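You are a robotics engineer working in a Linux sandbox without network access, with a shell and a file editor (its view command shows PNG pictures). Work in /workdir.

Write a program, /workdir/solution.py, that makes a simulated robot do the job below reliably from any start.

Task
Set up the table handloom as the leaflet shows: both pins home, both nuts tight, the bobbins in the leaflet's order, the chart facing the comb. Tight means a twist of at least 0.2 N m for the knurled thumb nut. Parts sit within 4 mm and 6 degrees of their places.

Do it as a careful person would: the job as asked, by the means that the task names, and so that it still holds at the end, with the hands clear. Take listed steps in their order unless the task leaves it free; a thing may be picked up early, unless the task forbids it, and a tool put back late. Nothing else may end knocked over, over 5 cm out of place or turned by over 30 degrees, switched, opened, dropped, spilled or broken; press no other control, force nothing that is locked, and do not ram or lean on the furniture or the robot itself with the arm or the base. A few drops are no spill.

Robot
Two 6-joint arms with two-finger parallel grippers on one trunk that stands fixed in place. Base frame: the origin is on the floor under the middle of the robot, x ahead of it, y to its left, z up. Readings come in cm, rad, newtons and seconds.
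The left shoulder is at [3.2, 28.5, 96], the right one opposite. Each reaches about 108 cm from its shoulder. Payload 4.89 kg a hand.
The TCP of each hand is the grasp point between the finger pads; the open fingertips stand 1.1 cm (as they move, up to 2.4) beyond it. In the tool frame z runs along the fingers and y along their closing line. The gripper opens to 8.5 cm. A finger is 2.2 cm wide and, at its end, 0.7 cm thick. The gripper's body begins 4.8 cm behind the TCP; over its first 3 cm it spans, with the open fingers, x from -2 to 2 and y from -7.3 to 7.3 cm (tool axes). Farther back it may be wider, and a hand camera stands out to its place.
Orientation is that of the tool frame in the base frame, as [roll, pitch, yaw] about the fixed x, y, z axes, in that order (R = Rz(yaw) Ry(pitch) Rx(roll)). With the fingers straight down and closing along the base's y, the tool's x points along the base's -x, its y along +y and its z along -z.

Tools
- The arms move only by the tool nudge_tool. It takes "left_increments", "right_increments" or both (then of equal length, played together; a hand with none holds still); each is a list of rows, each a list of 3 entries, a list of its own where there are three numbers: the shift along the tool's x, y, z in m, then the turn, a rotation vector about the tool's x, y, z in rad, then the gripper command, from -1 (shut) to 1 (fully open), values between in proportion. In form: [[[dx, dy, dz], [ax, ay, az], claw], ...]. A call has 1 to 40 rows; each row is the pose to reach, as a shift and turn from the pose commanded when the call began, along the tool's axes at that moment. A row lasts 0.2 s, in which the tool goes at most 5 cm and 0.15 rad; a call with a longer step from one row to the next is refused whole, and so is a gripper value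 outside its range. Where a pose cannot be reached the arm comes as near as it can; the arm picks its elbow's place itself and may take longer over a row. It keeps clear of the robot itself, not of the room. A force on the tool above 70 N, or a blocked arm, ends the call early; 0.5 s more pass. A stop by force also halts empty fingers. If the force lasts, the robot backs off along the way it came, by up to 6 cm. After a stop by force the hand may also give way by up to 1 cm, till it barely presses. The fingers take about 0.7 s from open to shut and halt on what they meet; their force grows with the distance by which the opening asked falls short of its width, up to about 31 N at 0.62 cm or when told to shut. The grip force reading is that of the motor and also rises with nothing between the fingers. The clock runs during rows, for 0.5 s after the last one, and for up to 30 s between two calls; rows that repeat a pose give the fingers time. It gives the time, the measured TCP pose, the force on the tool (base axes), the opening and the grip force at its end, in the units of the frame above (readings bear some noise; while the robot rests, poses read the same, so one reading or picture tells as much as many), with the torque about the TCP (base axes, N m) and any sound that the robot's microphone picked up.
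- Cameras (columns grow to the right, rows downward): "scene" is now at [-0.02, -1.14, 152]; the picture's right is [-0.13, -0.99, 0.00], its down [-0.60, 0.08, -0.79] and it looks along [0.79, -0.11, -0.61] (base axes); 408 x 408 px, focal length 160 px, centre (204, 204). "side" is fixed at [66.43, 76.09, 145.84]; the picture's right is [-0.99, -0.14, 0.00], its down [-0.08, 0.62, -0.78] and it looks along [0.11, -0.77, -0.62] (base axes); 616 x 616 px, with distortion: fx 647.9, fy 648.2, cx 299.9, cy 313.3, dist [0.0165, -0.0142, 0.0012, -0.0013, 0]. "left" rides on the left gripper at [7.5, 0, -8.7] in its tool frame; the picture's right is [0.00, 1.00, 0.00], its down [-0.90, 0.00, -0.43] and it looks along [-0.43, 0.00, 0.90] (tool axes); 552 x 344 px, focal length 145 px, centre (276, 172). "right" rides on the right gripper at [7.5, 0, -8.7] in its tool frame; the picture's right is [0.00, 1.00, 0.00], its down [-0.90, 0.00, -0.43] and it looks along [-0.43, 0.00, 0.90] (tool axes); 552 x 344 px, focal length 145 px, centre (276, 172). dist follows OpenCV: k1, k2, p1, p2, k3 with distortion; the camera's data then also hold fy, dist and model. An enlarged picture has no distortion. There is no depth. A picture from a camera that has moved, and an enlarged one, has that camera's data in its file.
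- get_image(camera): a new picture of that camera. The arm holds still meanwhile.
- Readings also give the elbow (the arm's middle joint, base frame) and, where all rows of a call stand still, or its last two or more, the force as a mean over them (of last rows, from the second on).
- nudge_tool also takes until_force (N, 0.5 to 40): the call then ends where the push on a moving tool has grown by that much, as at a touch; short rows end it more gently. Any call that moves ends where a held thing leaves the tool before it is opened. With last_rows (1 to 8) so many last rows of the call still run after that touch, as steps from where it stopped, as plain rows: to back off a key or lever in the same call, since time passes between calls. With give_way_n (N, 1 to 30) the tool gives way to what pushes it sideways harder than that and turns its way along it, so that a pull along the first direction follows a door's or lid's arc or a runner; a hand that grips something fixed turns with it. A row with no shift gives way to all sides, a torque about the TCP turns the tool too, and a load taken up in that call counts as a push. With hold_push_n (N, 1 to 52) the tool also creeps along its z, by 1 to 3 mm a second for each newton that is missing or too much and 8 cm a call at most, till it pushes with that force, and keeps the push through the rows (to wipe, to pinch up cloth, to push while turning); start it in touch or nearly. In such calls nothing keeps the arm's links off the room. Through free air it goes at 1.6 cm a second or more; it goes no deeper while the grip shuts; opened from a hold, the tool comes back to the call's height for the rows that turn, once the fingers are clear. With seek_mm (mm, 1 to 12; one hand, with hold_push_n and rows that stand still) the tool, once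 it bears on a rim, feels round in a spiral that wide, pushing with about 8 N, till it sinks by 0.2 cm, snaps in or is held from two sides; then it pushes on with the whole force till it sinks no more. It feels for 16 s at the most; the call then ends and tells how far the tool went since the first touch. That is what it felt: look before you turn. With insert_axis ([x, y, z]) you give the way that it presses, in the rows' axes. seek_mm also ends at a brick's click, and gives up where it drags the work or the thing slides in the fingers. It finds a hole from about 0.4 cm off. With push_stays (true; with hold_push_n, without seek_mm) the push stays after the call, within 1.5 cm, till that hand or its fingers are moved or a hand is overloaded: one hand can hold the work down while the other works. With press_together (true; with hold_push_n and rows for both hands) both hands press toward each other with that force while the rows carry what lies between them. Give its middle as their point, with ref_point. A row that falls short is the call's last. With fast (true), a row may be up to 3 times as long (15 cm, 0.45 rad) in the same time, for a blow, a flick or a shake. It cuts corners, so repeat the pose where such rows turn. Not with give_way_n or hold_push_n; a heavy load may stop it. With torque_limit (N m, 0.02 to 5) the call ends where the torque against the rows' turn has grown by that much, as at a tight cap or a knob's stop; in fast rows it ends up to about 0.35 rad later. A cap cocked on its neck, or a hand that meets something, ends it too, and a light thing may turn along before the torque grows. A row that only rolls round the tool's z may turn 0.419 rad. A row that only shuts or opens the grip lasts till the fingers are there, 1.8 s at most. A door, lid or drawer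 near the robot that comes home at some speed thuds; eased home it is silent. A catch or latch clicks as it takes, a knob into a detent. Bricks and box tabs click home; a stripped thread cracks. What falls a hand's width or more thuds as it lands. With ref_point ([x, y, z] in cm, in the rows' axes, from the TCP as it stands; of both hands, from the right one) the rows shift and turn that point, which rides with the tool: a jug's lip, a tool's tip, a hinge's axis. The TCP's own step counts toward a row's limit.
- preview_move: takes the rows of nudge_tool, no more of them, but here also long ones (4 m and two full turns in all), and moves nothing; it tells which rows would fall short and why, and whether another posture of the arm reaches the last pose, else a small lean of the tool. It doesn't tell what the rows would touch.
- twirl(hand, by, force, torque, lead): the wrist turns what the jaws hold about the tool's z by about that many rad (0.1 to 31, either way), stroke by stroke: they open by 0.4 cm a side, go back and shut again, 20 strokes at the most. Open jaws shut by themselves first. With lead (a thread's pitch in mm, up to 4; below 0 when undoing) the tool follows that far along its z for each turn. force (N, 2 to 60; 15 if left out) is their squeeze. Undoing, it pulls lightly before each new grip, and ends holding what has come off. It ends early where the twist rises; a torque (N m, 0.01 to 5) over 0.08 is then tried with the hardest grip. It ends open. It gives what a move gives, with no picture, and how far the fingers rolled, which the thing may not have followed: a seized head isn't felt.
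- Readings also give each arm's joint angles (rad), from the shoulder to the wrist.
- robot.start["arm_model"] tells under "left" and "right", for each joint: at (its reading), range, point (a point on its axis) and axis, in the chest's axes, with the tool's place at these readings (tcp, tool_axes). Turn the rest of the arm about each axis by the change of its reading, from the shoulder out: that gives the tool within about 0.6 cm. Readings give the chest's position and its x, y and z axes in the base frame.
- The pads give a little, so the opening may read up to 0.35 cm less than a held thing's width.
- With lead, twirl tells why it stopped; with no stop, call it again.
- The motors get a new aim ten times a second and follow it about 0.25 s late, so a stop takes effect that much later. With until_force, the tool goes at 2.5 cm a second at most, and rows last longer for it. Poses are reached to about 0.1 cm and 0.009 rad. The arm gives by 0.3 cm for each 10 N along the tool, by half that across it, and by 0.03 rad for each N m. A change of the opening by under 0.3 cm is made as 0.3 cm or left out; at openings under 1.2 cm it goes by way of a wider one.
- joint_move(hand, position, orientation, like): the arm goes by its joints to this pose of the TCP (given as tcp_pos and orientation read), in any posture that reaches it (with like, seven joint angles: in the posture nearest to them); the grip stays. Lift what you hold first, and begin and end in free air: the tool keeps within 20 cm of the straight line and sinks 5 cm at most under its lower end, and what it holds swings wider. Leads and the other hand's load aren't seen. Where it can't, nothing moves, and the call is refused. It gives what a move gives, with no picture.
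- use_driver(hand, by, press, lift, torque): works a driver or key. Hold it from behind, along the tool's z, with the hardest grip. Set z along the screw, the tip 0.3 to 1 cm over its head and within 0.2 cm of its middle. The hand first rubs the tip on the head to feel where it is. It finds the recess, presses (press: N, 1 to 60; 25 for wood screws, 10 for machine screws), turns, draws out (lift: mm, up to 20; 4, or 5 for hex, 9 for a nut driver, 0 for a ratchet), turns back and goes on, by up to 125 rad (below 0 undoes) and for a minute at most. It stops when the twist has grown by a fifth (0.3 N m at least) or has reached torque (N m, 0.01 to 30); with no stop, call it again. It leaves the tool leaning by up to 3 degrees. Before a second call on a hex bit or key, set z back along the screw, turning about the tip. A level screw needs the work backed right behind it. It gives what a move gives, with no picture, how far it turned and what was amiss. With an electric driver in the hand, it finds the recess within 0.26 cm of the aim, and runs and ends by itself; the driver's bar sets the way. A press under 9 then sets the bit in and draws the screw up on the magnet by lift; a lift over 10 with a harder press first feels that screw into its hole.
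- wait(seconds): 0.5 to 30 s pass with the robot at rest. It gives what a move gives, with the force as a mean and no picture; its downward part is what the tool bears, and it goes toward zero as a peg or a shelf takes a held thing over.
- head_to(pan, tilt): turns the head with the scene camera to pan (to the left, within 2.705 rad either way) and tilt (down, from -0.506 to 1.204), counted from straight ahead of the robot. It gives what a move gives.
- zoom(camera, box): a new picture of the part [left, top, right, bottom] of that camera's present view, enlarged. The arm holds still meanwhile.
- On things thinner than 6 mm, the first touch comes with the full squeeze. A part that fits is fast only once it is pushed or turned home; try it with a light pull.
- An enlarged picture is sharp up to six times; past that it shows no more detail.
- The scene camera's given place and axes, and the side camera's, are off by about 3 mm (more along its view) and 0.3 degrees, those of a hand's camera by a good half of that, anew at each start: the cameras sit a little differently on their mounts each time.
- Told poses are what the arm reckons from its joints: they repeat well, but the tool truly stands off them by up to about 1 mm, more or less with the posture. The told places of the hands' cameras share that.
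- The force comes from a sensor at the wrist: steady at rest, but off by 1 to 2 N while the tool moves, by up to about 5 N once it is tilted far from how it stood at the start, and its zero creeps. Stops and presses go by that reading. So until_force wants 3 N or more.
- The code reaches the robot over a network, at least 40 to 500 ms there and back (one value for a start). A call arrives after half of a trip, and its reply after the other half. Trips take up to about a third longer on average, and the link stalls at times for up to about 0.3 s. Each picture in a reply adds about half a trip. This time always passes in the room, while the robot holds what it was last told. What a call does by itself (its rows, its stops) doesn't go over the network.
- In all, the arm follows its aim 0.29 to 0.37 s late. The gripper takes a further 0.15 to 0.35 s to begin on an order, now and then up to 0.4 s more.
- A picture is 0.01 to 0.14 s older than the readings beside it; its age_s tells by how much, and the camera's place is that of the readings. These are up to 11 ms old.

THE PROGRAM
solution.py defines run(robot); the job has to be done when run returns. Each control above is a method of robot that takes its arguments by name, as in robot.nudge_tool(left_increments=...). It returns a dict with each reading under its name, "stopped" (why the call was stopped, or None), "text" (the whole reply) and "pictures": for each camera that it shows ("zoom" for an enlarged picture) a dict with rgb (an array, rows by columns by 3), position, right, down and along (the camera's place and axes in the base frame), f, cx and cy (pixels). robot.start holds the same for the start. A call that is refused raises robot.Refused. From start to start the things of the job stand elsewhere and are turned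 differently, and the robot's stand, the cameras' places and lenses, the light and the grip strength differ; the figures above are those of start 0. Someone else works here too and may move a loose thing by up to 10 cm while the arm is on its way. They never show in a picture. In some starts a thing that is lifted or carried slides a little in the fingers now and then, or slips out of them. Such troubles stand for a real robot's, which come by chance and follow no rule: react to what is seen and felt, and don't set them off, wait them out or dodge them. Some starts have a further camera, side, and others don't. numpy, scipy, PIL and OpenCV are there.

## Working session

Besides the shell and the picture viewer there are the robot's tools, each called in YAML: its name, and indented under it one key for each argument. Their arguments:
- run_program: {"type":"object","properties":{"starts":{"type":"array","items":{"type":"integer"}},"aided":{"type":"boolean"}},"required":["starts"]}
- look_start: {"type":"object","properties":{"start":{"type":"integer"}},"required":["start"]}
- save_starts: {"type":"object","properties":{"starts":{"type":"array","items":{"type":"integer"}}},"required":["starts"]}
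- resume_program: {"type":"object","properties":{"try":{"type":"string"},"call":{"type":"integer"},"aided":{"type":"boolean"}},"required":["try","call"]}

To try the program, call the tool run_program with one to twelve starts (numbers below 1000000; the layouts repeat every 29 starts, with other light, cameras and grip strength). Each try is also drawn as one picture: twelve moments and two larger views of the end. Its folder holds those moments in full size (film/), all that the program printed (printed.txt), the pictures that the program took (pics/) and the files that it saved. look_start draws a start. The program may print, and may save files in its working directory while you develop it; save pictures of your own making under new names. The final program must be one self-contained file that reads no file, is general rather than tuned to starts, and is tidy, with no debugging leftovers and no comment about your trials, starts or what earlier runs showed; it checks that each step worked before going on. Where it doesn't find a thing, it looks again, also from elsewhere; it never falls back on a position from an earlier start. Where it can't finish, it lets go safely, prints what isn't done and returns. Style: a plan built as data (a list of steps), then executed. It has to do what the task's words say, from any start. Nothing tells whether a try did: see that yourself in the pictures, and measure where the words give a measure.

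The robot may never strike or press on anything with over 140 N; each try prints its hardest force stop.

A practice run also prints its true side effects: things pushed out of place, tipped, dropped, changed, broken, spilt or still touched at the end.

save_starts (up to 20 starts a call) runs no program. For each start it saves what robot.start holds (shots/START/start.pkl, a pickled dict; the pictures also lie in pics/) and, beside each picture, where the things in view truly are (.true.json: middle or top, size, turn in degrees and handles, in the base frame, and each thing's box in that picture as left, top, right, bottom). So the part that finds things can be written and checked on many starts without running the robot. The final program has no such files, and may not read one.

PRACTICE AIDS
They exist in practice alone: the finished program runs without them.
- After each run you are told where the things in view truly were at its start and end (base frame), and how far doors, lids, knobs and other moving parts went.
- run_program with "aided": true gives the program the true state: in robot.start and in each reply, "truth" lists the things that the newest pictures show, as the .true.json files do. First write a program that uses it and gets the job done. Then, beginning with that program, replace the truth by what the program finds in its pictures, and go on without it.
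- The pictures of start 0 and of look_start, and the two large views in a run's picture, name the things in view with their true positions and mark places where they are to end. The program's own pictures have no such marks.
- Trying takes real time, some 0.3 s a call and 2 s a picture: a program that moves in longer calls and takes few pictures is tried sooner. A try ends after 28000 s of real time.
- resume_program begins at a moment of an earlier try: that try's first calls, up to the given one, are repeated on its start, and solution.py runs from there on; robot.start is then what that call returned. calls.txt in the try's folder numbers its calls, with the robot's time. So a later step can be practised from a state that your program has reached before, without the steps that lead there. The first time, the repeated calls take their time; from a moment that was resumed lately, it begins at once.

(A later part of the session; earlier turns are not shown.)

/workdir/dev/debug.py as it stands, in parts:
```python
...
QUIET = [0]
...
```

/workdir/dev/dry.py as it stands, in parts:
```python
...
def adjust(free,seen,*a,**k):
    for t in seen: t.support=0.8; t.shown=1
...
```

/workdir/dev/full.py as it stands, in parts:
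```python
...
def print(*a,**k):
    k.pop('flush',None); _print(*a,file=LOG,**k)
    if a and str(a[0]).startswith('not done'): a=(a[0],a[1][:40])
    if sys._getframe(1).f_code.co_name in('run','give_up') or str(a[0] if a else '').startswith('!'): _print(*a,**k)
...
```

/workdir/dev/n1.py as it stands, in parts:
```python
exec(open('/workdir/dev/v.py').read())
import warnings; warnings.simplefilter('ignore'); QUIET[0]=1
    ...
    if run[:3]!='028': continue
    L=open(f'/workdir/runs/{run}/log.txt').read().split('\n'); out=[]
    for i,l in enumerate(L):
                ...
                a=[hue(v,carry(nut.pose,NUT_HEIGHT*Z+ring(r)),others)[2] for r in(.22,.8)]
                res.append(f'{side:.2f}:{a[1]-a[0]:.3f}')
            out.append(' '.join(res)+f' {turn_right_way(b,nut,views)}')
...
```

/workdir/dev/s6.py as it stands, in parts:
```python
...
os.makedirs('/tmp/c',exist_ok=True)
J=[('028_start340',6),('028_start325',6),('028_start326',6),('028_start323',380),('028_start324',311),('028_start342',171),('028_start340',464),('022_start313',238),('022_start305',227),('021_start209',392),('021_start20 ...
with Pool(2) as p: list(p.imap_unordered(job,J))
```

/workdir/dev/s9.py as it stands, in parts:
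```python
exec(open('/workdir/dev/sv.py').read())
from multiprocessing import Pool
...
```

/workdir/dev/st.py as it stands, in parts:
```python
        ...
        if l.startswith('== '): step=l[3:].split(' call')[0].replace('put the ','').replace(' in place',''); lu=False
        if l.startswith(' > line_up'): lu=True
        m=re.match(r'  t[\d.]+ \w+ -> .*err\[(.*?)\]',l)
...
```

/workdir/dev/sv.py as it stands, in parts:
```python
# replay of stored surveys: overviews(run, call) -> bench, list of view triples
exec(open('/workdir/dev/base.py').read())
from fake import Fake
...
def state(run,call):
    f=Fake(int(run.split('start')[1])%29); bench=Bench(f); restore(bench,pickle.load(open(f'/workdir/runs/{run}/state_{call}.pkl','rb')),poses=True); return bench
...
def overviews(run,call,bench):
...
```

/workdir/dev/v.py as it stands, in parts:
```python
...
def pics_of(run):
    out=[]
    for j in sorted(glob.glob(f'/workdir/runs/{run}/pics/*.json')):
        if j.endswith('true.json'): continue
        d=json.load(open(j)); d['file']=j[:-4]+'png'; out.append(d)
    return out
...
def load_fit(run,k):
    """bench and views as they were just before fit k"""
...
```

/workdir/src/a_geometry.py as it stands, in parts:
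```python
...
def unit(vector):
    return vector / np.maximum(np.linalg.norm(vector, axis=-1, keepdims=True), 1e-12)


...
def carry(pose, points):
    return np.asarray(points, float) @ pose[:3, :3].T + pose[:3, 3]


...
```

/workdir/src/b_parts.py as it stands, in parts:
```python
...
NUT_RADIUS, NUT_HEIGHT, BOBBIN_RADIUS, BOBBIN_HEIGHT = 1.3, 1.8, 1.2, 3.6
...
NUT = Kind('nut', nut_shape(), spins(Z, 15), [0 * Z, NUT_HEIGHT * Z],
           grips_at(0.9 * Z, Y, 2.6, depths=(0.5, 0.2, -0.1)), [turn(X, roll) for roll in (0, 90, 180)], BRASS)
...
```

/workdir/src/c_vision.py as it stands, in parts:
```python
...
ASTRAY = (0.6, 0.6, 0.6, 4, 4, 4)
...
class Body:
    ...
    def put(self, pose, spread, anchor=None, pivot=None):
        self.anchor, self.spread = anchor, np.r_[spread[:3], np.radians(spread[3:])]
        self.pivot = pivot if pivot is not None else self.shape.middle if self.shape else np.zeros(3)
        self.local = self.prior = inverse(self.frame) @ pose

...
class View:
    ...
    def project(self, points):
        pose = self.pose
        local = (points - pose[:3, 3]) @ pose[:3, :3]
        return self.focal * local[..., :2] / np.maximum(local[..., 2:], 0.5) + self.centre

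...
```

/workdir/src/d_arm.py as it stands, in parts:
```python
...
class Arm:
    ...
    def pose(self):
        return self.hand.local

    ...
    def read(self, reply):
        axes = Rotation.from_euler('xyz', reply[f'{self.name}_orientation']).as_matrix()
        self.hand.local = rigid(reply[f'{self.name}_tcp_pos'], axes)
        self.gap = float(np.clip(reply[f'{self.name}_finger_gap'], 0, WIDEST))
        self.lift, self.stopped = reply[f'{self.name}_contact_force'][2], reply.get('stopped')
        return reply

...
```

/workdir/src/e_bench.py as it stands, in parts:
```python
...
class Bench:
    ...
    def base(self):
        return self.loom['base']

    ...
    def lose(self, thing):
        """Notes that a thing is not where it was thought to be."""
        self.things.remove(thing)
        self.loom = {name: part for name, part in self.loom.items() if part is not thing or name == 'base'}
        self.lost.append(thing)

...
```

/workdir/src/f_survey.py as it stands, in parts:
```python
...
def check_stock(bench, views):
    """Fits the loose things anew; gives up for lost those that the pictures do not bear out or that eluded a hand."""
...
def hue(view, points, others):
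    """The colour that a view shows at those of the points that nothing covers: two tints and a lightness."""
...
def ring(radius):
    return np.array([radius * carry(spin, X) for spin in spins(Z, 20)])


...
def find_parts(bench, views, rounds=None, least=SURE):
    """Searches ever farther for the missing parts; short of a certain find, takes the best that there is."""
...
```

run_program:
  starts: [400,401,402,403,404,405,406,407,408,409,410,411]

```text
start 400: the program ran to its end; ended at 1796 s after 612 calls; force stops 0; side effects: none; picture: runs/031_start400/film.png
truly, at the start (base frame, cm): loom base middle [88.9, -12.6, 76.6], turned -87.0 degrees; locking pin middle [69.3, 24.8, 75.4], turned 0.0 degrees; loom upright middle [91.8, 13.7, 85.7], turned -90.0 degrees; locking pin middle [69.3, 11.3, 75.4], turned 0.0 degrees; loom upright middle [91.8, 26.7, 85.7], turned -90.0 degrees; warp beam middle [79.7, -40.0, 76.7], turned -4.0 degrees; warp beam middle [79.4, -45.0, 76.7], turned -4.0 degrees; head rail middle [79.8, -32.0, 77.4], turned -9.0 degrees; heddle rod middle [78.7, -53.5, 76.1], turned -4.0 degrees; red wool bobbin middle [75.6, 16.0, 76.4], turned -90.0 degrees; blue wool bobbin middle [75.6, 11.6, 76.4], turned -90.0 degrees; yellow wool bobbin middle [75.6, 24.8, 76.4], turned -90.0 degrees; cream wool bobbin middle [75.6, 29.2, 76.4], turned -90.0 degrees; green wool bobbin middle [75.6, 7.2, 76.4], turned -90.0 degrees; black wool bobbin middle [75.6, 20.4, 76.4], turned -90.0 degrees; carpet chart middle [83.3, 24.2, 79.6], turned -90.0 degrees
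truly, at the end (base frame, cm): loom base middle [83.9, -14.1, 76.6], turned -76.0 degrees; locking pin middle [85.5, -24.6, 77.3], turned -76.0 degrees; loom upright middle [81.3, -3.9, 86.9], turned -77.0 degrees; locking pin middle [80.4, -4.2, 77.3], turned -76.0 degrees; loom upright middle [86.4, -24.3, 86.9], turned -77.0 degrees; warp beam middle [81.8, -14.7, 82.5], turned -76.0 degrees; warp beam middle [81.8, -14.5, 92.9], turned -76.0 degrees; head rail middle [83.9, -14.0, 97.6], turned -76.0 degrees; heddle rod middle [81.9, -14.6, 87.9], turned -76.0 degrees; red wool bobbin middle [82.0, -6.8, 98.8], turned -155.0 degrees; blue wool bobbin middle [83.5, -12.6, 98.8], turned 166.0 degrees; yellow wool bobbin middle [84.3, -15.4, 98.8], turned -157.0 degrees; cream wool bobbin middle [82.8, -9.6, 98.8], turned -127.0 degrees; green wool bobbin middle [85.0, -18.4, 98.8], turned 153.0 degrees; black wool bobbin middle [85.7, -21.3, 98.8], turned -133.0 degrees; carpet chart middle [89.4, -12.8, 80.8], turned -76.0 degrees
the loom is set up
end call 612 t1793.0 cpu132

start 401: the program ran to its end; ended at 1447 s after 597 calls; force stops 0; side effects: none; picture: runs/031_start401/film.png
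truly, at the start (base frame, cm): loom base middle [74.4, 2.2, 76.6], turned -92.0 degrees; locking pin middle [61.4, 38.9, 75.4], turned 4.0 degrees; loom upright middle [84.6, 29.4, 85.7], turned -86.0 degrees; locking pin middle [62.3, 25.4, 75.4], turned 4.0 degrees; loom upright middle [83.7, 42.4, 85.7], turned -86.0 degrees; warp beam middle [75.3, -24.4, 76.7], turned -2.0 degrees; warp beam middle [75.1, -29.4, 76.7], turned -2.0 degrees; head rail middle [75.6, -18.4, 77.4], turned -2.0 degrees; heddle rod middle [80.9, -44.7, 74.9], turned 4.0 degrees; red wool bobbin middle [68.2, 30.6, 76.4], turned -86.0 degrees; blue wool bobbin middle [68.5, 26.2, 76.4], turned -86.0 degrees; yellow wool bobbin middle [67.6, 39.4, 76.4], turned -86.0 degrees; cream wool bobbin middle [67.3, 43.8, 76.4], turned -86.0 degrees; green wool bobbin middle [68.8, 21.8, 76.4], turned -86.0 degrees; black wool bobbin middle [67.9, 35.0, 76.4], turned -86.0 degrees; carpet chart middle [75.4, 39.3, 79.6], turned -86.0 degrees
truly, at the end (base frame, cm): loom base middle [74.7, 2.2, 76.6], turned -92.0 degrees; locking pin middle [73.4, -8.3, 77.3], turned -92.0 degrees; loom upright middle [75.0, 12.6, 86.9], turned -93.0 degrees; locking pin middle [74.0, 12.7, 77.3], turned -91.0 degrees; loom upright middle [74.4, -8.3, 86.9], turned -92.0 degrees; warp beam middle [72.6, 2.3, 82.5], turned 89.0 degrees; warp beam middle [72.6, 2.3, 92.9], turned 88.0 degrees; head rail middle [74.7, 2.2, 97.6], turned -92.0 degrees; heddle rod middle [76.8, 2.1, 87.9], turned 88.0 degrees; red wool bobbin middle [74.9, 9.6, 98.8], turned -17.0 degrees; blue wool bobbin middle [74.7, 3.7, 98.8], turned 31.0 degrees; yellow wool bobbin middle [74.7, 0.7, 98.8], turned 32.0 degrees; cream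 wool bobbin middle [74.8, 6.6, 98.8], turned -40.0 degrees; green wool bobbin middle [74.6, -2.3, 98.8], turned 77.0 degrees; black wool bobbin middle [74.5, -5.3, 98.8], turned 66.0 degrees; carpet chart middle [80.0, 2.0, 80.8], turned -92.0 degrees
[call 340-343 t803] put the right nut in place: the nut lies the other way up
[call 359-363 t827] put the right nut in place: the nut lies the other way up
[call 533-536 t1361] put the bobbin 2 in place: the bobbin is not where it was
! lost bobbin 0.16/5.0 at [67.47 44.18 76.38]
the loom is set up
end call 597 t1446.2 cpu126

start 402: the program ran to its end; ended at 1525 s after 588 calls; force stops 0; side effects: none; picture: runs/031_start402/film.png
truly, at the start (base frame, cm): loom base middle [80.5, -2.0, 76.6], turned -90.0 degrees; locking pin middle [67.2, 34.8, 75.4], turned -3.0 degrees; loom upright middle [89.0, 22.6, 85.7], turned -93.0 degrees; locking pin middle [66.4, 21.3, 75.4], turned -3.0 degrees; loom upright middle [89.7, 35.6, 85.7], turned -93.0 degrees; warp beam middle [78.5, -29.5, 76.7], turned 8.0 degrees; warp beam middle [79.2, -34.5, 76.7], turned 8.0 degrees; head rail middle [77.2, -20.4, 77.3], turned 2.0 degrees; heddle rod middle [85.5, -49.0, 74.9], turned 176.0 degrees; red wool bobbin middle [73.0, 25.8, 76.4], turned -93.0 degrees; blue wool bobbin middle [72.7, 21.4, 76.4], turned -93.0 degrees; yellow wool bobbin middle [73.5, 34.6, 76.4], turned -93.0 degrees; cream wool bobbin middle [73.7, 39.0, 76.4], turned -93.0 degrees; green wool bobbin middle [72.5, 17.0, 76.4], turned -93.0 degrees; black wool bobbin middle [73.2, 30.2, 76.4], turned -93.0 degrees; carpet chart middle [81.1, 33.6, 79.6], turned -93.0 degrees
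truly, at the end (base frame, cm): loom base middle [80.6, -2.0, 76.6], turned -90.0 degrees; locking pin middle [79.6, -12.4, 77.3], turned -90.0 degrees; loom upright middle [80.7, 8.5, 86.9], turned -91.0 degrees; locking pin middle [79.8, 8.6, 77.3], turned -90.0 degrees; loom upright middle [80.6, -12.5, 86.9], turned -91.0 degrees; warp beam middle [78.5, -1.9, 82.5], turned -90.0 degrees; warp beam middle [78.6, -2.0, 92.9], turned 90.0 degrees; head rail middle [80.7, -2.0, 97.6], turned 90.0 degrees; heddle rod middle [82.7, -2.0, 87.9], turned -90.0 degrees; red wool bobbin middle [80.7, 5.5, 98.8], turned 175.0 degrees; blue wool bobbin middle [80.7, -0.4, 98.8], turned 146.0 degrees; yellow wool bobbin middle [80.8, -3.5, 98.8], turned 132.0 degrees; cream wool bobbin middle [80.7, 2.6, 98.8], turned -169.0 degrees; green wool bobbin middle [80.7, -6.5, 98.8], turned 172.0 degrees; black wool bobbin middle [80.7, -9.4, 98.8], turned 156.0 degrees; carpet chart middle [86.4, -2.0, 80.8], turned -90.0 degrees
[call 338-341 t832] put the right nut in place: the nut lies the other way up
[call 357-361 t858] put the right nut in place: the nut lies the other way up
the loom is set up
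end call 588 t1524.3 cpu128

start 403: the program ran to its end; ended at 1559 s after 579 calls; force stops 0; side effects: none; picture: runs/031_start403/film.png
truly, at the start (base frame, cm): loom base middle [72.8, 6.6, 76.6], turned -92.0 degrees; locking pin middle [61.0, 44.1, 75.4], turned 2.0 degrees; loom upright middle [84.0, 34.1, 85.7], turned -88.0 degrees; locking pin middle [61.6, 30.6, 75.4], turned 2.0 degrees; loom upright middle [83.4, 47.1, 85.7], turned -88.0 degrees; warp beam middle [72.7, -19.8, 76.7], turned 2.0 degrees; warp beam middle [75.0, -24.8, 76.7], turned 1.0 degrees; head rail middle [72.6, -13.8, 77.4], turned 2.0 degrees; heddle rod middle [82.2, -35.0, 76.0], turned 175.0 degrees; red wool bobbin middle [67.7, 35.7, 76.4], turned -88.0 degrees; blue wool bobbin middle [67.9, 31.3, 76.4], turned -88.0 degrees; yellow wool bobbin middle [67.3, 44.5, 76.4], turned -88.0 degrees; cream wool bobbin middle [67.2, 48.9, 76.4], turned -88.0 degrees; green wool bobbin middle [68.1, 26.9, 76.4], turned -88.0 degrees; black wool bobbin middle [67.5, 40.1, 76.4], turned -88.0 degrees; carpet chart middle [75.1, 44.2, 79.6], turned -88.0 degrees
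truly, at the end (base frame, cm): loom base middle [72.9, 6.6, 76.6], turned -92.0 degrees; locking pin middle [71.7, -3.8, 77.3], turned -92.0 degrees; loom upright middle [73.2, 17.1, 86.9], turned -92.0 degrees; locking pin middle [72.3, 17.1, 77.3], turned -91.0 degrees; loom upright middle [72.7, -3.9, 86.9], turned -92.0 degrees; warp beam middle [70.8, 6.6, 82.5], turned -91.0 degrees; warp beam middle [70.9, 6.7, 92.9], turned 89.0 degrees; head rail middle [72.9, 6.6, 97.6], turned 89.0 degrees; heddle rod middle [75.0, 6.7, 87.9], turned -91.0 degrees; red wool bobbin middle [73.0, 14.1, 98.8], turned -14.0 degrees; blue wool bobbin middle [72.9, 8.1, 98.8], turned 30.0 degrees; yellow wool bobbin middle [72.8, 5.1, 98.8], turned -59.0 degrees; cream wool bobbin middle [73.0, 11.0, 98.8], turned -105.0 degrees; green wool bobbin middle [72.8, 2.1, 98.8], turned 30.0 degrees; black wool bobbin middle [72.7, -0.9, 98.8], turned -59.0 degrees; carpet chart middle [78.6, 6.5, 80.8], turned -92.0 degrees
[call 102-110 t208] put the right pin in place: the fingers missed the pin
! lost pin 0.21/4.4 at [60.86 43.66 75.33]
the loom is set up
end call 579 t1557.3 cpu113

start 404: the program ran to its end; ended at 1485 s after 645 calls; force stops 0; side effects: none; picture: runs/031_start404/film.png
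truly, at the start (base frame, cm): loom base middle [79.6, 3.9, 76.6], turned -93.0 degrees; locking pin middle [69.3, 40.0, 75.4], turned -1.0 degrees; loom upright middle [91.6, 28.4, 85.7], turned -91.0 degrees; locking pin middle [69.0, 26.5, 75.4], turned -1.0 degrees; loom upright middle [91.9, 41.4, 85.7], turned -91.0 degrees; warp beam middle [79.5, -23.2, 76.7], turned -4.0 degrees; warp beam middle [79.2, -28.2, 76.7], turned -4.0 degrees; head rail middle [79.9, -17.2, 77.4], turned -4.0 degrees; heddle rod middle [78.6, -36.7, 76.1], turned -4.0 degrees; red wool bobbin middle [75.4, 31.1, 76.4], turned -91.0 degrees; blue wool bobbin middle [75.3, 26.7, 76.4], turned -91.0 degrees; yellow wool bobbin middle [75.6, 39.9, 76.4], turned -91.0 degrees; cream wool bobbin middle [75.8, 44.3, 76.4], turned -91.0 degrees; green wool bobbin middle [75.2, 22.3, 76.4], turned -91.0 degrees; black wool bobbin middle [75.5, 35.5, 76.4], turned -91.0 degrees; carpet chart middle [83.3, 39.1, 79.6], turned -91.0 degrees
truly, at the end (base frame, cm): loom base middle [79.7, 3.9, 76.6], turned -94.0 degrees; locking pin middle [79.5, 14.5, 77.3], turned -93.0 degrees; loom upright middle [80.4, 14.4, 86.9], turned -94.0 degrees; locking pin middle [78.1, -6.5, 77.3], turned -94.0 degrees; loom upright middle [79.1, -6.6, 86.9], turned -94.0 degrees; warp beam middle [77.6, 4.1, 82.5], turned 87.0 degrees; warp beam middle [77.7, 4.2, 92.9], turned 87.0 degrees; head rail middle [79.8, 3.9, 97.6], turned 87.0 degrees; heddle rod middle [77.7, 4.2, 87.9], turned 87.0 degrees; red wool bobbin middle [80.3, 11.4, 98.8], turned -6.0 degrees; blue wool bobbin middle [79.9, 5.4, 98.8], turned -180.0 degrees; yellow wool bobbin middle [79.7, 2.4, 98.8], turned 110.0 degrees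; cream wool bobbin middle [80.0, 8.3, 98.8], turned -96.0 degrees; green wool bobbin middle [79.6, -0.5, 98.8], turned -170.0 degrees; black wool bobbin middle [79.4, -3.6, 98.8], turned -100.0 degrees; carpet chart middle [85.4, 3.6, 80.8], turned -94.0 degrees
[call 69-75 t115] put the left pin in place: the fingers met something on the way to the pin
! lost pin 0.14/5.6 at [69.23 26.05 75.42]
[call 266-274 t438] put the back rod in place: the fingers missed the rod
! lost rod 0.26/7.3 at [ 86.47 -41.2   75.29]
the loom is set up
end call 645 t1484.3 cpu160

start 405: the program ran to its end; ended at 934 s after 459 calls; force stops 0; side effects: none; picture: runs/031_start405/film.png
truly, at the start (base frame, cm): loom base middle [73.7, -2.1, 76.6], turned -92.0 degrees; locking pin middle [63.9, 35.4, 75.4], turned -4.0 degrees; loom upright middle [85.6, 22.8, 85.7], turned -94.0 degrees; locking pin middle [62.9, 21.9, 75.4], turned -4.0 degrees; loom upright middle [86.5, 35.8, 85.7], turned -94.0 degrees; warp beam middle [74.5, -29.0, 76.7], turned 0.0 degrees; warp beam middle [73.3, -51.7, 75.1], turned -19.0 degrees; head rail middle [80.8, -20.7, 77.4], turned -178.0 degrees; heddle rod middle [74.5, -42.5, 76.1], turned 0.0 degrees; red wool bobbin middle [69.6, 26.3, 76.4], turned -94.0 degrees; blue wool bobbin middle [69.3, 21.9, 76.4], turned -94.0 degrees; yellow wool bobbin middle [70.2, 35.0, 76.4], turned -94.0 degrees; cream wool bobbin middle [70.5, 39.4, 76.4], turned -94.0 degrees; green wool bobbin middle [68.9, 17.5, 76.4], turned -94.0 degrees; black wool bobbin middle [69.9, 30.6, 76.4], turned -94.0 degrees; carpet chart middle [77.8, 33.9, 79.6], turned -94.0 degrees
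truly, at the end (base frame, cm): loom base middle [74.2, -2.1, 76.6], turned -91.0 degrees; locking pin middle [72.9, -12.5, 77.3], turned -93.0 degrees; loom upright middle [74.4, 8.4, 86.9], turned -92.0 degrees; locking pin middle [73.5, 8.4, 77.3], turned -91.0 degrees; loom upright middle [73.9, -12.5, 86.9], turned -91.0 degrees; warp beam middle [72.0, -2.0, 82.5], turned 88.0 degrees; warp beam middle [72.1, -1.9, 92.9], turned 89.0 degrees; head rail middle [74.2, -2.0, 97.6], turned 89.0 degrees; heddle rod middle [76.2, -2.0, 87.9], turned 88.0 degrees; red wool bobbin middle [69.6, 26.3, 76.4], turned -94.0 degrees; blue wool bobbin middle [69.3, 21.9, 76.4], turned -94.0 degrees; yellow wool bobbin middle [70.2, 35.0, 76.4], turned -94.0 degrees; cream wool bobbin middle [70.5, 39.4, 76.4], turned -94.0 degrees; green wool bobbin middle [68.9, 17.5, 76.4], turned -94.0 degrees; black wool bobbin middle [69.9, 30.6, 76.4], turned -94.0 degrees; carpet chart middle [79.9, -2.1, 80.8], turned -91.0 degrees
[call 338-341 t788] put the right nut in place: the nut lies the other way up
[call 357-361 t817] put the right nut in place: the nut lies the other way up
[call 377-381 t839] put the right nut in place: the nut lies the other way up
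[call 397-401 t866] put the right nut in place: the nut lies the other way up
[call 417-421 t887] put the right nut in place: the nut lies the other way up
[call 437-441 t916] put the right nut in place: the nut lies the other way up
not done: put the right nut in place; tighten the 
end call 459 t934.0 cpu123

start 406: the program ran to its end; ended at 1609 s after 559 calls; force stops 0; side effects: none; picture: runs/031_start406/film.png
truly, at the start (base frame, cm): loom base middle [80.5, -7.0, 76.6], turned -90.0 degrees; locking pin middle [68.1, 30.1, 75.4], turned -5.0 degrees; loom upright middle [89.7, 17.3, 85.7], turned -95.0 degrees; locking pin middle [67.0, 16.7, 75.4], turned -5.0 degrees; loom upright middle [90.7, 30.3, 85.7], turned -95.0 degrees; warp beam middle [80.1, -33.9, 76.7], turned 5.0 degrees; warp beam middle [80.5, -38.9, 76.7], turned 5.0 degrees; head rail middle [85.1, -28.7, 77.4], turned 1.0 degrees; heddle rod middle [88.6, -49.2, 75.9], turned -159.0 degrees; red wool bobbin middle [73.7, 20.9, 76.4], turned -95.0 degrees; blue wool bobbin middle [73.3, 16.6, 76.4], turned -95.0 degrees; yellow wool bobbin middle [74.4, 29.7, 76.4], turned -95.0 degrees; cream wool bobbin middle [74.8, 34.1, 76.4], turned -95.0 degrees; green wool bobbin middle [73.0, 12.2, 76.4], turned -95.0 degrees; black wool bobbin middle [74.1, 25.3, 76.4], turned -95.0 degrees; carpet chart middle [82.0, 28.5, 79.6], turned -95.0 degrees
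truly, at the end (base frame, cm): loom base middle [80.7, -7.0, 76.6], turned -90.0 degrees; locking pin middle [79.8, -17.5, 77.3], turned -90.0 degrees; loom upright middle [80.7, 3.4, 86.9], turned -91.0 degrees; locking pin middle [79.8, 3.5, 77.3], turned -90.0 degrees; loom upright middle [80.8, -17.5, 86.9], turned -90.0 degrees; warp beam middle [78.7, -7.1, 82.5], turned -90.0 degrees; warp beam middle [78.6, -7.0, 92.9], turned -90.0 degrees; head rail middle [80.8, -7.0, 97.6], turned -90.0 degrees; heddle rod middle [82.8, -7.0, 87.9], turned 90.0 degrees; red wool bobbin middle [80.7, 0.4, 98.8], turned -170.0 degrees; blue wool bobbin middle [80.8, -5.5, 98.8], turned 145.0 degrees; yellow wool bobbin middle [80.7, -8.5, 98.8], turned 145.0 degrees; cream wool bobbin middle [80.8, -2.5, 98.8], turned -170.0 degrees; green wool bobbin middle [80.7, -11.5, 98.8], turned 145.0 degrees; black wool bobbin middle [80.8, -14.4, 98.8], turned 157.0 degrees; carpet chart middle [86.4, -7.0, 80.8], turned -90.0 degrees
the loom is set up
end call 559 t1607.3 cpu126

start 407: the program ran to its end; ended at 1586 s after 562 calls; force stops 0; side effects: none; picture: runs/031_start407/film.png
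truly, at the start (base frame, cm): loom base middle [86.2, -2.0, 76.6], turned -86.0 degrees; locking pin middle [74.1, 34.0, 75.4], turned 1.0 degrees; loom upright middle [96.9, 23.6, 85.7], turned -89.0 degrees; locking pin middle [74.4, 20.5, 75.4], turned 1.0 degrees; loom upright middle [96.5, 36.6, 85.7], turned -89.0 degrees; warp beam middle [81.7, -50.4, 75.1], turned -179.0 degrees; warp beam middle [82.9, -33.8, 76.7], turned -3.0 degrees; head rail middle [87.0, -22.8, 77.4], turned -169.0 degrees; heddle rod middle [82.5, -42.2, 76.1], turned -3.0 degrees; red wool bobbin middle [80.6, 25.5, 76.4], turned -89.0 degrees; blue wool bobbin middle [80.7, 21.1, 76.4], turned -89.0 degrees; yellow wool bobbin middle [80.4, 34.3, 76.4], turned -89.0 degrees; cream wool bobbin middle [80.3, 38.7, 76.4], turned -89.0 degrees; green wool bobbin middle [80.9, 16.7, 76.4], turned -89.0 degrees; black wool bobbin middle [80.5, 29.9, 76.4], turned -89.0 degrees; carpet chart middle [88.1, 33.9, 79.6], turned -89.0 degrees
truly, at the end (base frame, cm): loom base middle [83.6, -2.0, 76.6], turned -87.0 degrees; locking pin middle [83.2, -12.5, 77.3], turned -87.0 degrees; loom upright middle [83.0, 8.5, 86.9], turned -88.0 degrees; locking pin middle [82.1, 8.4, 77.3], turned -86.0 degrees; loom upright middle [84.2, -12.5, 86.9], turned -88.0 degrees; warp beam middle [81.5, -2.0, 92.9], turned 93.0 degrees; warp beam middle [81.5, -2.0, 82.5], turned -87.0 degrees; head rail middle [83.6, -2.0, 97.6], turned -86.0 degrees; heddle rod middle [85.7, -1.9, 87.9], turned -87.0 degrees; red wool bobbin middle [83.1, 5.5, 98.8], turned -160.0 degrees; blue wool bobbin middle [83.4, -0.5, 98.8], turned 154.0 degrees; yellow wool bobbin middle [83.6, -3.5, 98.8], turned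 154.0 degrees; cream wool bobbin middle [83.3, 2.5, 98.8], turned -160.0 degrees; green wool bobbin middle [83.9, -6.5, 98.8], turned -79.0 degrees; black wool bobbin middle [84.1, -9.5, 98.8], turned -64.0 degrees; carpet chart middle [89.2, -1.7, 80.8], turned -87.0 degrees
the loom is set up
end call 562 t1584.1 cpu126

start 408: the program ran to its end; ended at 1392 s after 561 calls; force stops 0; side effects: none; picture: runs/031_start408/film.png
truly, at the start (base frame, cm): loom base middle [85.3, -2.0, 76.6], turned -91.0 degrees; locking pin middle [68.7, 35.6, 75.4], turned -3.0 degrees; loom upright middle [90.6, 23.3, 85.7], turned -93.0 degrees; locking pin middle [68.0, 22.1, 75.4], turned -3.0 degrees; loom upright middle [91.3, 36.3, 85.7], turned -93.0 degrees; warp beam middle [80.6, -28.1, 76.7], turned 1.0 degrees; warp beam middle [80.7, -33.1, 76.7], turned 1.0 degrees; head rail middle [80.6, -22.1, 77.4], turned 1.0 degrees; heddle rod middle [85.0, -46.0, 75.6], turned 170.0 degrees; red wool bobbin middle [74.5, 26.6, 76.4], turned -93.0 degrees; blue wool bobbin middle [74.3, 22.2, 76.4], turned -93.0 degrees; yellow wool bobbin middle [75.0, 35.4, 76.4], turned -93.0 degrees; cream wool bobbin middle [75.3, 39.7, 76.4], turned -93.0 degrees; green wool bobbin middle [74.0, 17.8, 76.4], turned -93.0 degrees; black wool bobbin middle [74.8, 31.0, 76.4], turned -93.0 degrees; carpet chart middle [82.7, 34.3, 79.6], turned -93.0 degrees
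truly, at the end (base frame, cm): loom base middle [83.5, -1.6, 76.6], turned -89.0 degrees; locking pin middle [82.6, -12.1, 77.3], turned -88.0 degrees; loom upright middle [83.3, 8.9, 86.9], turned -90.0 degrees; locking pin middle [82.4, 8.9, 77.3], turned -89.0 degrees; loom upright middle [83.7, -12.1, 86.9], turned -90.0 degrees; warp beam middle [81.4, -1.6, 82.5], turned -89.0 degrees; warp beam middle [81.5, -1.5, 92.9], turned -89.0 degrees; head rail middle [83.5, -1.5, 97.6], turned 91.0 degrees; heddle rod middle [85.6, -1.5, 87.9], turned 91.0 degrees; red wool bobbin middle [83.4, 6.0, 98.8], turned 178.0 degrees; blue wool bobbin middle [83.5, 0.0, 98.8], turned 163.0 degrees; yellow wool bobbin middle [83.6, -3.0, 98.8], turned 133.0 degrees; cream wool bobbin middle [83.4, 3.1, 98.8], turned -168.0 degrees; green wool bobbin middle [83.6, -5.9, 98.8], turned 162.0 degrees; black wool bobbin middle [83.7, -8.9, 98.8], turned 157.0 degrees; carpet chart middle [89.2, -1.4, 80.8], turned -89.0 degrees
the loom is set up
end call 561 t1391.3 cpu116

start 409: the program ran to its end; ended at 1414 s after 571 calls; force stops 0; side effects: none; picture: runs/031_start409/film.png
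truly, at the start (base frame, cm): loom base middle [75.0, -3.6, 76.6], turned -102.0 degrees; locking pin middle [62.1, 34.5, 75.4], turned -3.0 degrees; loom upright middle [84.0, 22.4, 85.7], turned -93.0 degrees; locking pin middle [61.4, 21.0, 75.4], turned -3.0 degrees; loom upright middle [84.7, 35.3, 85.7], turned -93.0 degrees; warp beam middle [75.4, -33.1, 76.7], turned 3.0 degrees; warp beam middle [75.7, -38.1, 76.7], turned 3.0 degrees; head rail middle [76.5, -24.3, 77.4], turned -166.0 degrees; heddle rod middle [76.2, -46.6, 76.1], turned 3.0 degrees; red wool bobbin middle [67.9, 25.5, 76.4], turned -93.0 degrees; blue wool bobbin middle [67.7, 21.1, 76.4], turned -93.0 degrees; yellow wool bobbin middle [68.4, 34.3, 76.4], turned -93.0 degrees; cream wool bobbin middle [68.6, 38.7, 76.4], turned -93.0 degrees; green wool bobbin middle [67.5, 16.7, 76.4], turned -93.0 degrees; black wool bobbin middle [68.2, 29.9, 76.4], turned -93.0 degrees; carpet chart middle [76.0, 33.3, 79.6], turned -93.0 degrees
truly, at the end (base frame, cm): loom base middle [75.2, -3.6, 76.6], turned -102.0 degrees; locking pin middle [72.1, -13.6, 77.3], turned -103.0 degrees; loom upright middle [77.4, 6.6, 86.9], turned -103.0 degrees; locking pin middle [76.5, 6.9, 77.3], turned -102.0 degrees; loom upright middle [73.0, -13.9, 86.9], turned -103.0 degrees; warp beam middle [73.2, -3.1, 82.5], turned 78.0 degrees; warp beam middle [73.2, -3.1, 92.9], turned 78.0 degrees; head rail middle [75.3, -3.6, 97.6], turned -102.0 degrees; heddle rod middle [73.2, -3.1, 87.9], turned 78.0 degrees; red wool bobbin middle [76.8, 3.7, 98.8], turned -16.0 degrees; blue wool bobbin middle [75.6, -2.2, 98.8], turned 30.0 degrees; yellow wool bobbin middle [75.0, -5.1, 98.8], turned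 135.0 degrees; cream wool bobbin middle [76.2, 0.8, 98.8], turned -121.0 degrees; green wool bobbin middle [74.4, -8.0, 98.8], turned -79.0 degrees; black wool bobbin middle [73.7, -10.8, 98.8], turned 164.0 degrees; carpet chart middle [80.8, -4.8, 80.8], turned -102.0 degrees
[call 337-357 t840] put the right nut in place: the fingers missed the nut
! lost nut 0.05/8.2 at [64.42  0.08 75.8 ]
the loom is set up
end call 571 t1413.2 cpu122

start 410: the program ran to its end; ended at 1472 s after 643 calls; force stops 0; side effects: none; picture: runs/031_start410/film.png
truly, at the start (base frame, cm): loom base middle [85.8, 2.8, 76.6], turned -90.0 degrees; locking pin middle [67.8, 40.4, 75.4], turned -5.0 degrees; loom upright middle [89.3, 27.6, 85.7], turned -95.0 degrees; locking pin middle [66.7, 27.0, 75.4], turned -5.0 degrees; loom upright middle [90.4, 40.6, 85.7], turned -95.0 degrees; warp beam middle [83.1, -24.8, 76.7], turned -1.0 degrees; warp beam middle [77.7, -29.8, 76.7], turned -1.0 degrees; head rail middle [77.9, -18.8, 77.4], turned -1.0 degrees; heddle rod middle [78.4, -47.8, 75.4], turned -147.0 degrees; red wool bobbin middle [73.3, 31.3, 76.4], turned -95.0 degrees; blue wool bobbin middle [73.0, 26.9, 76.4], turned -95.0 degrees; yellow wool bobbin middle [74.1, 40.0, 76.4], turned -95.0 degrees; cream wool bobbin middle [74.4, 44.4, 76.4], turned -95.0 degrees; green wool bobbin middle [72.6, 22.5, 76.4], turned -95.0 degrees; black wool bobbin middle [73.7, 35.6, 76.4], turned -95.0 degrees; carpet chart middle [81.7, 38.8, 79.6], turned -95.0 degrees
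truly, at the end (base frame, cm): loom base middle [83.6, 2.4, 76.6], turned -92.0 degrees; locking pin middle [82.2, -8.0, 77.3], turned -92.0 degrees; loom upright middle [84.0, 12.9, 86.9], turned -93.0 degrees; locking pin middle [83.1, 12.9, 77.3], turned -92.0 degrees; loom upright middle [83.2, -8.1, 86.9], turned -93.0 degrees; warp beam middle [81.6, 2.7, 82.5], turned 88.0 degrees; warp beam middle [81.6, 2.6, 92.9], turned 88.0 degrees; head rail middle [83.7, 2.5, 97.6], turned 88.0 degrees; heddle rod middle [85.7, 2.4, 87.9], turned -92.0 degrees; red wool bobbin middle [84.0, 10.0, 98.8], turned -173.0 degrees; blue wool bobbin middle [83.8, 4.0, 98.8], turned 158.0 degrees; yellow wool bobbin middle [83.7, 1.0, 98.8], turned 138.0 degrees; cream wool bobbin middle [83.9, 7.0, 98.8], turned -172.0 degrees; green wool bobbin middle [83.6, -2.0, 98.8], turned 142.0 degrees; black wool bobbin middle [83.4, -5.0, 98.8], turned 155.0 degrees; carpet chart middle [89.3, 2.2, 80.8], turned -92.0 degrees
[call 358-361 t811] put the right nut in place: the nut lies the other way up
[call 377-381 t833] put the right nut in place: the nut lies the other way up
[call 397-401 t850] put the right nut in place: the nut lies the other way up
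[call 417-421 t873] put the right nut in place: the nut lies the other way up
the loom is set up
end call 643 t1471.3 cpu165

start 411: the program ran to its end; ended at 1409 s after 583 calls; force stops 0; side effects: none; picture: runs/031_start411/film.png
truly, at the start (base frame, cm): loom base middle [79.9, -8.3, 76.6], turned -94.0 degrees; locking pin middle [66.8, 29.5, 75.4], turned -2.0 degrees; loom upright middle [88.9, 17.8, 85.7], turned -92.0 degrees; locking pin middle [66.3, 16.0, 75.4], turned -2.0 degrees; loom upright middle [89.3, 30.8, 85.7], turned -92.0 degrees; warp beam middle [78.8, -36.1, 76.7], turned -4.0 degrees; warp beam middle [78.5, -41.0, 76.7], turned -4.0 degrees; head rail middle [71.8, -30.0, 77.4], turned -8.0 degrees; heddle rod middle [75.8, -53.9, 75.6], turned -177.0 degrees; red wool bobbin middle [72.8, 20.6, 76.4], turned -92.0 degrees; blue wool bobbin middle [72.6, 16.2, 76.4], turned -92.0 degrees; yellow wool bobbin middle [73.1, 29.4, 76.4], turned -92.0 degrees; cream wool bobbin middle [73.2, 33.8, 76.4], turned -92.0 degrees; green wool bobbin middle [72.5, 11.8, 76.4], turned -92.0 degrees; black wool bobbin middle [72.9, 25.0, 76.4], turned -92.0 degrees; carpet chart middle [80.7, 28.6, 79.6], turned -92.0 degrees
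truly, at the end (base frame, cm): loom base middle [80.2, -8.4, 76.6], turned -94.0 degrees; locking pin middle [78.5, -18.8, 77.3], turned -94.0 degrees; loom upright middle [80.8, 2.1, 86.9], turned -94.0 degrees; locking pin middle [79.9, 2.2, 77.3], turned -93.0 degrees; loom upright middle [79.5, -18.8, 86.9], turned -95.0 degrees; warp beam middle [78.1, -8.2, 82.5], turned 87.0 degrees; warp beam middle [78.1, -8.1, 92.9], turned 87.0 degrees; head rail middle [80.2, -8.3, 97.6], turned 87.0 degrees; heddle rod middle [82.3, -8.4, 87.9], turned -93.0 degrees; red wool bobbin middle [80.7, -0.8, 98.8], turned -170.0 degrees; blue wool bobbin middle [80.3, -6.8, 98.8], turned 160.0 degrees; yellow wool bobbin middle [80.1, -9.7, 98.8], turned 143.0 degrees; cream wool bobbin middle [80.5, -3.9, 98.8], turned -171.0 degrees; green wool bobbin middle [79.9, -12.7, 98.8], turned -174.0 degrees; black wool bobbin middle [79.8, -15.8, 98.8], turned 154.0 degrees; carpet chart middle [85.8, -8.7, 80.8], turned -94.0 degrees
[call 100-106 t158] put the right pin in place: the fingers met something on the way to the pin
! lost pin 0.17/5.8 at [67.1  29.46 75.32]
the loom is set up
end call 583 t1408.8 cpu128
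```

```bash
cd /workdir && cp -r src bak/src_031 && dev/L 031_start405 "== put the right nut" 14 170; cat > dev/n2.py <<'EOF'
exec(open('/workdir/dev/v.py').read())
import warnings; warnings.simplefilter('ignore'); QUIET[0]=1
tiles=[]
for run in sorted(os.listdir('/workdir/runs')):
    if run[:3] not in sys.argv[1:]: continue
    L=open(f'/workdir/runs/{run}/log.txt').read().split('\n'); out=[]
    for i,l in enumerate(L):
        if l.startswith(' > close_in') and L[i+1].startswith('  fit') and ' nut ' in L[i+1]:
            k=int(L[i+1].split()[0][3:])
            try: b,views,free,seen=load_fit(run,k)
            except Exception as e: out.append('err'); continue
            adjust(free,seen,views,b.things); nut=free[0]; others=[t for t in b.things if t is not nut]; v=views[0]
            side=unit(v.pose[:3,3]-nut.middle)@nut.pose[:3,2]
            a=[hue(v,carry(nut.pose,NUT_HEIGHT*(side>0)*Z+ring(r)),others)[2] for r in(.22,.8)]
            out.append(f'{side:.2f}:{a[1]-a[0]:.3f}')
            if abs(a[1]-a[0])>.05 and len(out)<4 or len(out)==1 and len(tiles)<4:
                im=(255*(np.clip(v.tone**2-6,0,255)/255)**.7).astype(np.uint8); c=v.project(nut.middle); h=int(2.2*v.focal/np.linalg.norm(nut.middle-v.pose[:3,3]))
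                im=cv2.resize(cv2.getRectSubPix(im,(2*h,2*h),tuple(map(float,c))),(150,150)); cv2.putText(im,run[-3:]+' '+out[-1],(2,12),0,.42,(255,0,0),1); tiles.append(im)
    print(run[-3:],' | '.join(out),flush=True)
tiles+=[0*tiles[0]]*(-len(tiles)%10)
cv2.imwrite('/workdir/v/a.jpg',np.vstack([np.hstack(tiles[i:i+10]) for i in range(0,len(tiles),10)])[...,::-1])
EOF
python3 dev/n2.py 031 028
```

```text
== put the right nut in place call 338 t779.7 cpu82
 > close_in t779.7 left
  fit51 nut 0.60/2.8 d[-0.08  0.02  0.  ][0.  0.1 0. ]
  weight nut 0.3
put the right nut in place: the nut lies the other way up
== find the parts and read the leaflet call 341 t788.4 cpu83
== put the right nut in place call 357 t794.4 cpu85
 > close_in t809.1 left
  fit52 nut 0.67/2.8 d[-0.2   0.02  0.02][-0.1  0.  -0. ]
  weight nut 1.6
put the right nut in place: the nut lies the other way up
== find the parts and read the leaflet call 361 t817.2 cpu94
== put the right nut in place call 377 t826.7 cpu96
 > close_in t834.3 left
317 0.96:0.048 | 0.96:0.098 | 0.96:0.117
318 0.96:0.049 | 0.96:0.098 | 0.96:0.123
319 0.96:0.053 | 0.86:0.110 | 0.96:0.033
320 0.96:0.021 | 0.86:-0.000 | 0.96:0.096
321 0.96:0.038 | 0.96:0.078 | 0.96:0.107
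322 0.96:0.040 | 0.96:0.107 | 0.96:0.088
323 0.96:0.064 | 0.96:0.088 | 0.96:0.113
324 0.96:0.054 | 0.96:0.137 | -0.29:-0.001 | 0.96:0.128
325 0.96:0.038 | 0.96:0.104 | 0.96:0.118
326 0.96:0.078 | 0.96:0.089
340 0.86:0.045 | 0.86:-0.005 | 0.86:0.025
342 0.85:0.092 | 0.85:-0.041
400 0.85:-0.024 | 0.96:0.046 | 0.85:0.005 | 0.96:0.045
401 0.96:0.042 | 0.96:0.131 | -0.48:-0.002 | 0.96:0.095
402 0.96:0.010 | 0.96:0.103 | -0.49:-0.009 | 0.96:0.097 | 0.96:0.051
403 0.96:0.073 | 0.96:0.091
404 0.96:0.075 | 0.96:0.073 | 0.96:0.066
405 0.96:0.068 | 0.96:0.126 | -0.88:-0.006 | 0.96:0.122 | -0.87:-0.025 | 0.96:0.121 | -0.88:-0.001
406 0.96:-0.027 | 0.96:0.080 | 0.96:-0.021
407 0.96:-0.050 | 0.85:0.060 | 0.96:0.097
408 0.95:0.040 | 0.96:0.098 | 0.95:0.100
409 0.96:0.096 | 0.96:0.082 | 0.96:0.034 | 0.96:0.078
410 0.96:0.034 | 0.96:0.108 | -0.48:-0.016 | 0.96:0.114 | -0.48:-0.063 | 0.96:0.085 | 0.96:0.098
411 0.96:0.050 | 0.96:0.081 | 0.96:0.051
```

View /workdir/v/a.jpg

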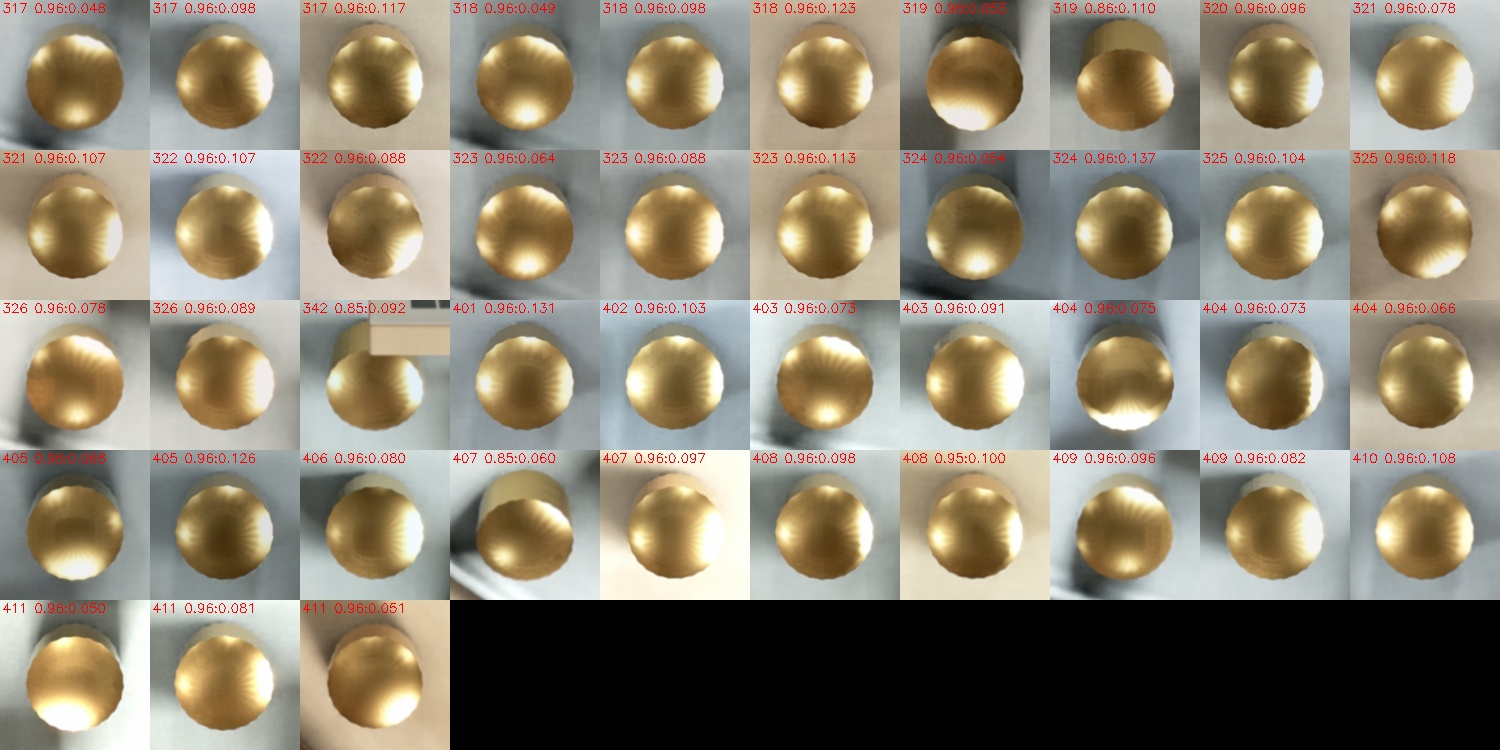

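```bash
cd /workdir && cat > dev/n3.py <<'EOF'
exec(open('/workdir/dev/v.py').read())
import warnings; warnings.simplefilter('ignore'); QUIET[0]=1
def meas(b,nut,v):
    others=[t for t in b.things if t is not nut]; side=unit(v.pose[:3,3]-nut.middle)@nut.pose[:3,2]
    return side,[hue(v,carry(nut.pose,NUT_HEIGHT*(side>0)*Z+ring(r)),others)[2] for r in(.1,.22,.3,.4,.5,.58,.7,.8)]
def tile(nut,v,txt):
    im=(255*(np.clip(v.tone**2-6,0,255)/255)**.7).astype(np.uint8); c=v.project(nut.middle); h=max(3,int(2.2*v.focal/np.linalg.norm(nut.middle-v.pose[:3,3])))
    im=cv2.resize(cv2.getRectSubPix(im,(2*h,2*h),tuple(map(float,c))),(150,150),interpolation=cv2.INTER_CUBIC); cv2.putText(im,txt,(2,12),0,.42,(255,0,0),1); return im
tiles=[]
run='028_start324'; L=open(f'/workdir/runs/{run}/log.txt').read().split('\n'); n=0
for i,l in enumerate(L):
    if l.startswith(' > line_up') and 'nut' in l and L[i+1].startswith('  fit') and n<3:
        n+=1; b,views,free,seen=load_fit(run,int(L[i+1].split()[0][3:])); adjust(free,seen,views,b.things); nut=next(t for t in free if t.kind is NUT)
        s,a=meas(b,nut,views[0]); print('hand',f'{s:.2f}',np.array(a)); tiles.append(tile(nut,views[0],'hand'))
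for k in (62,63,64):
    b,views,free,seen=load_fit(run,k); adjust(free,seen,views,b.things); nut=next((t for t in free if t.kind is NUT),None)
    if nut: s,a=meas(b,nut,views[0]); print(k,f'{s:.2f}',np.array(a)); tiles.append(tile(nut,views[0],str(k)))
exec(open('/workdir/dev/sv.py').read().replace("exec(open('/workdir/dev/base.py').read())",''))
for a in ['028_start323/380','028_start324/311','028_start324/440','028_start340/464','021_start209/392']:
    r,c=a.split('/'); c=int(c); b=state(r,c); b.achieved.add('aligned')
    for arm in b.arms:
        if arm.has_dropped: arm.load.put(arm.load.pose, ASTRAY); b.lose(arm.load); arm.load=None
    views=overviews(r,c,b)[0]; check_stock(b,views); before=list(b.things); find_parts(b,views,2)
    for nut in [t for t in b.things if t not in before and t.kind is NUT]:
        for v in views: s,m=meas(b,nut,v); print(a,f'{s:.2f}',np.array(m)); tiles.append(tile(nut,v,f'{a[9:]} {s:.2f}'))
tiles+=[0*tiles[0]]*(-len(tiles)%10)
cv2.imwrite('/workdir/v/a.jpg',np.vstack([np.hstack(tiles[i:i+10]) for i in range(0,len(tiles),10)])[...,::-1])
EOF
python3 dev/n3.py
```

```text
hand 0.82 [0.84 0.83 0.82 0.81 0.79 0.78 0.71 0.62]
hand 0.83 [0.4  0.41 0.54 0.76 0.8  0.82 0.81 0.81]
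hand 0.83 [0.39 0.42 0.56 0.77 0.81 0.83 0.82 0.82]
62 -0.29 [0.77 0.77 0.77 0.77 0.77 0.77 0.77 0.77]
63 0.96 [0.66 0.67 0.56 0.69 0.8  0.8  0.8  0.8 ]
64 0.83 [0.4  0.41 0.54 0.76 0.8  0.82 0.81 0.81]
028_start323/380 0.10 [0.88 0.88 0.88 0.88 0.89 0.89 0.89 0.89]
028_start323/380 0.14 [0.89 0.88 0.88 0.88 0.88 0.89 0.89 0.89]
028_start323/380 0.70 [0.85 0.85 0.85 0.85 0.85 0.85 0.85 0.85]
028_start324/311 0.15 [0.75 0.75 0.75 0.75 0.75 0.76 0.76 0.77]
028_start324/311 0.49 [nan nan nan nan nan nan nan nan]
028_start324/311 0.72 [0.74 0.74 0.74 0.74 0.74 0.73 0.73 0.73]
028_start324/440 0.15 [0.76 0.76 0.76 0.76 0.76 0.76 0.76 0.77]
028_start324/440 0.49 [nan nan nan nan nan nan nan nan]
028_start324/440 0.72 [0.74 0.74 0.74 0.73 0.73 0.73 0.73 0.73]
028_start340/464 0.84 [0.85 0.84 0.84 0.84 0.84 0.85 0.86 0.87]
028_start340/464 0.72 [ nan  nan 1.07 1.04 1.   0.98 0.94 0.95]
028_start340/464 0.64 [0.76 0.76 0.77 0.77 0.78 0.78 0.79 0.8 ]
021_start209/392 0.95 [0.81 0.81 0.81 0.82 0.83 0.84 0.84 0.85]
021_start209/392 0.61 [1.16 1.16 1.16 1.16 1.16 1.16 1.15 1.14]
021_start209/392 0.66 [0.85 0.85 0.84 0.84 0.84 0.83 0.83 0.82]
```

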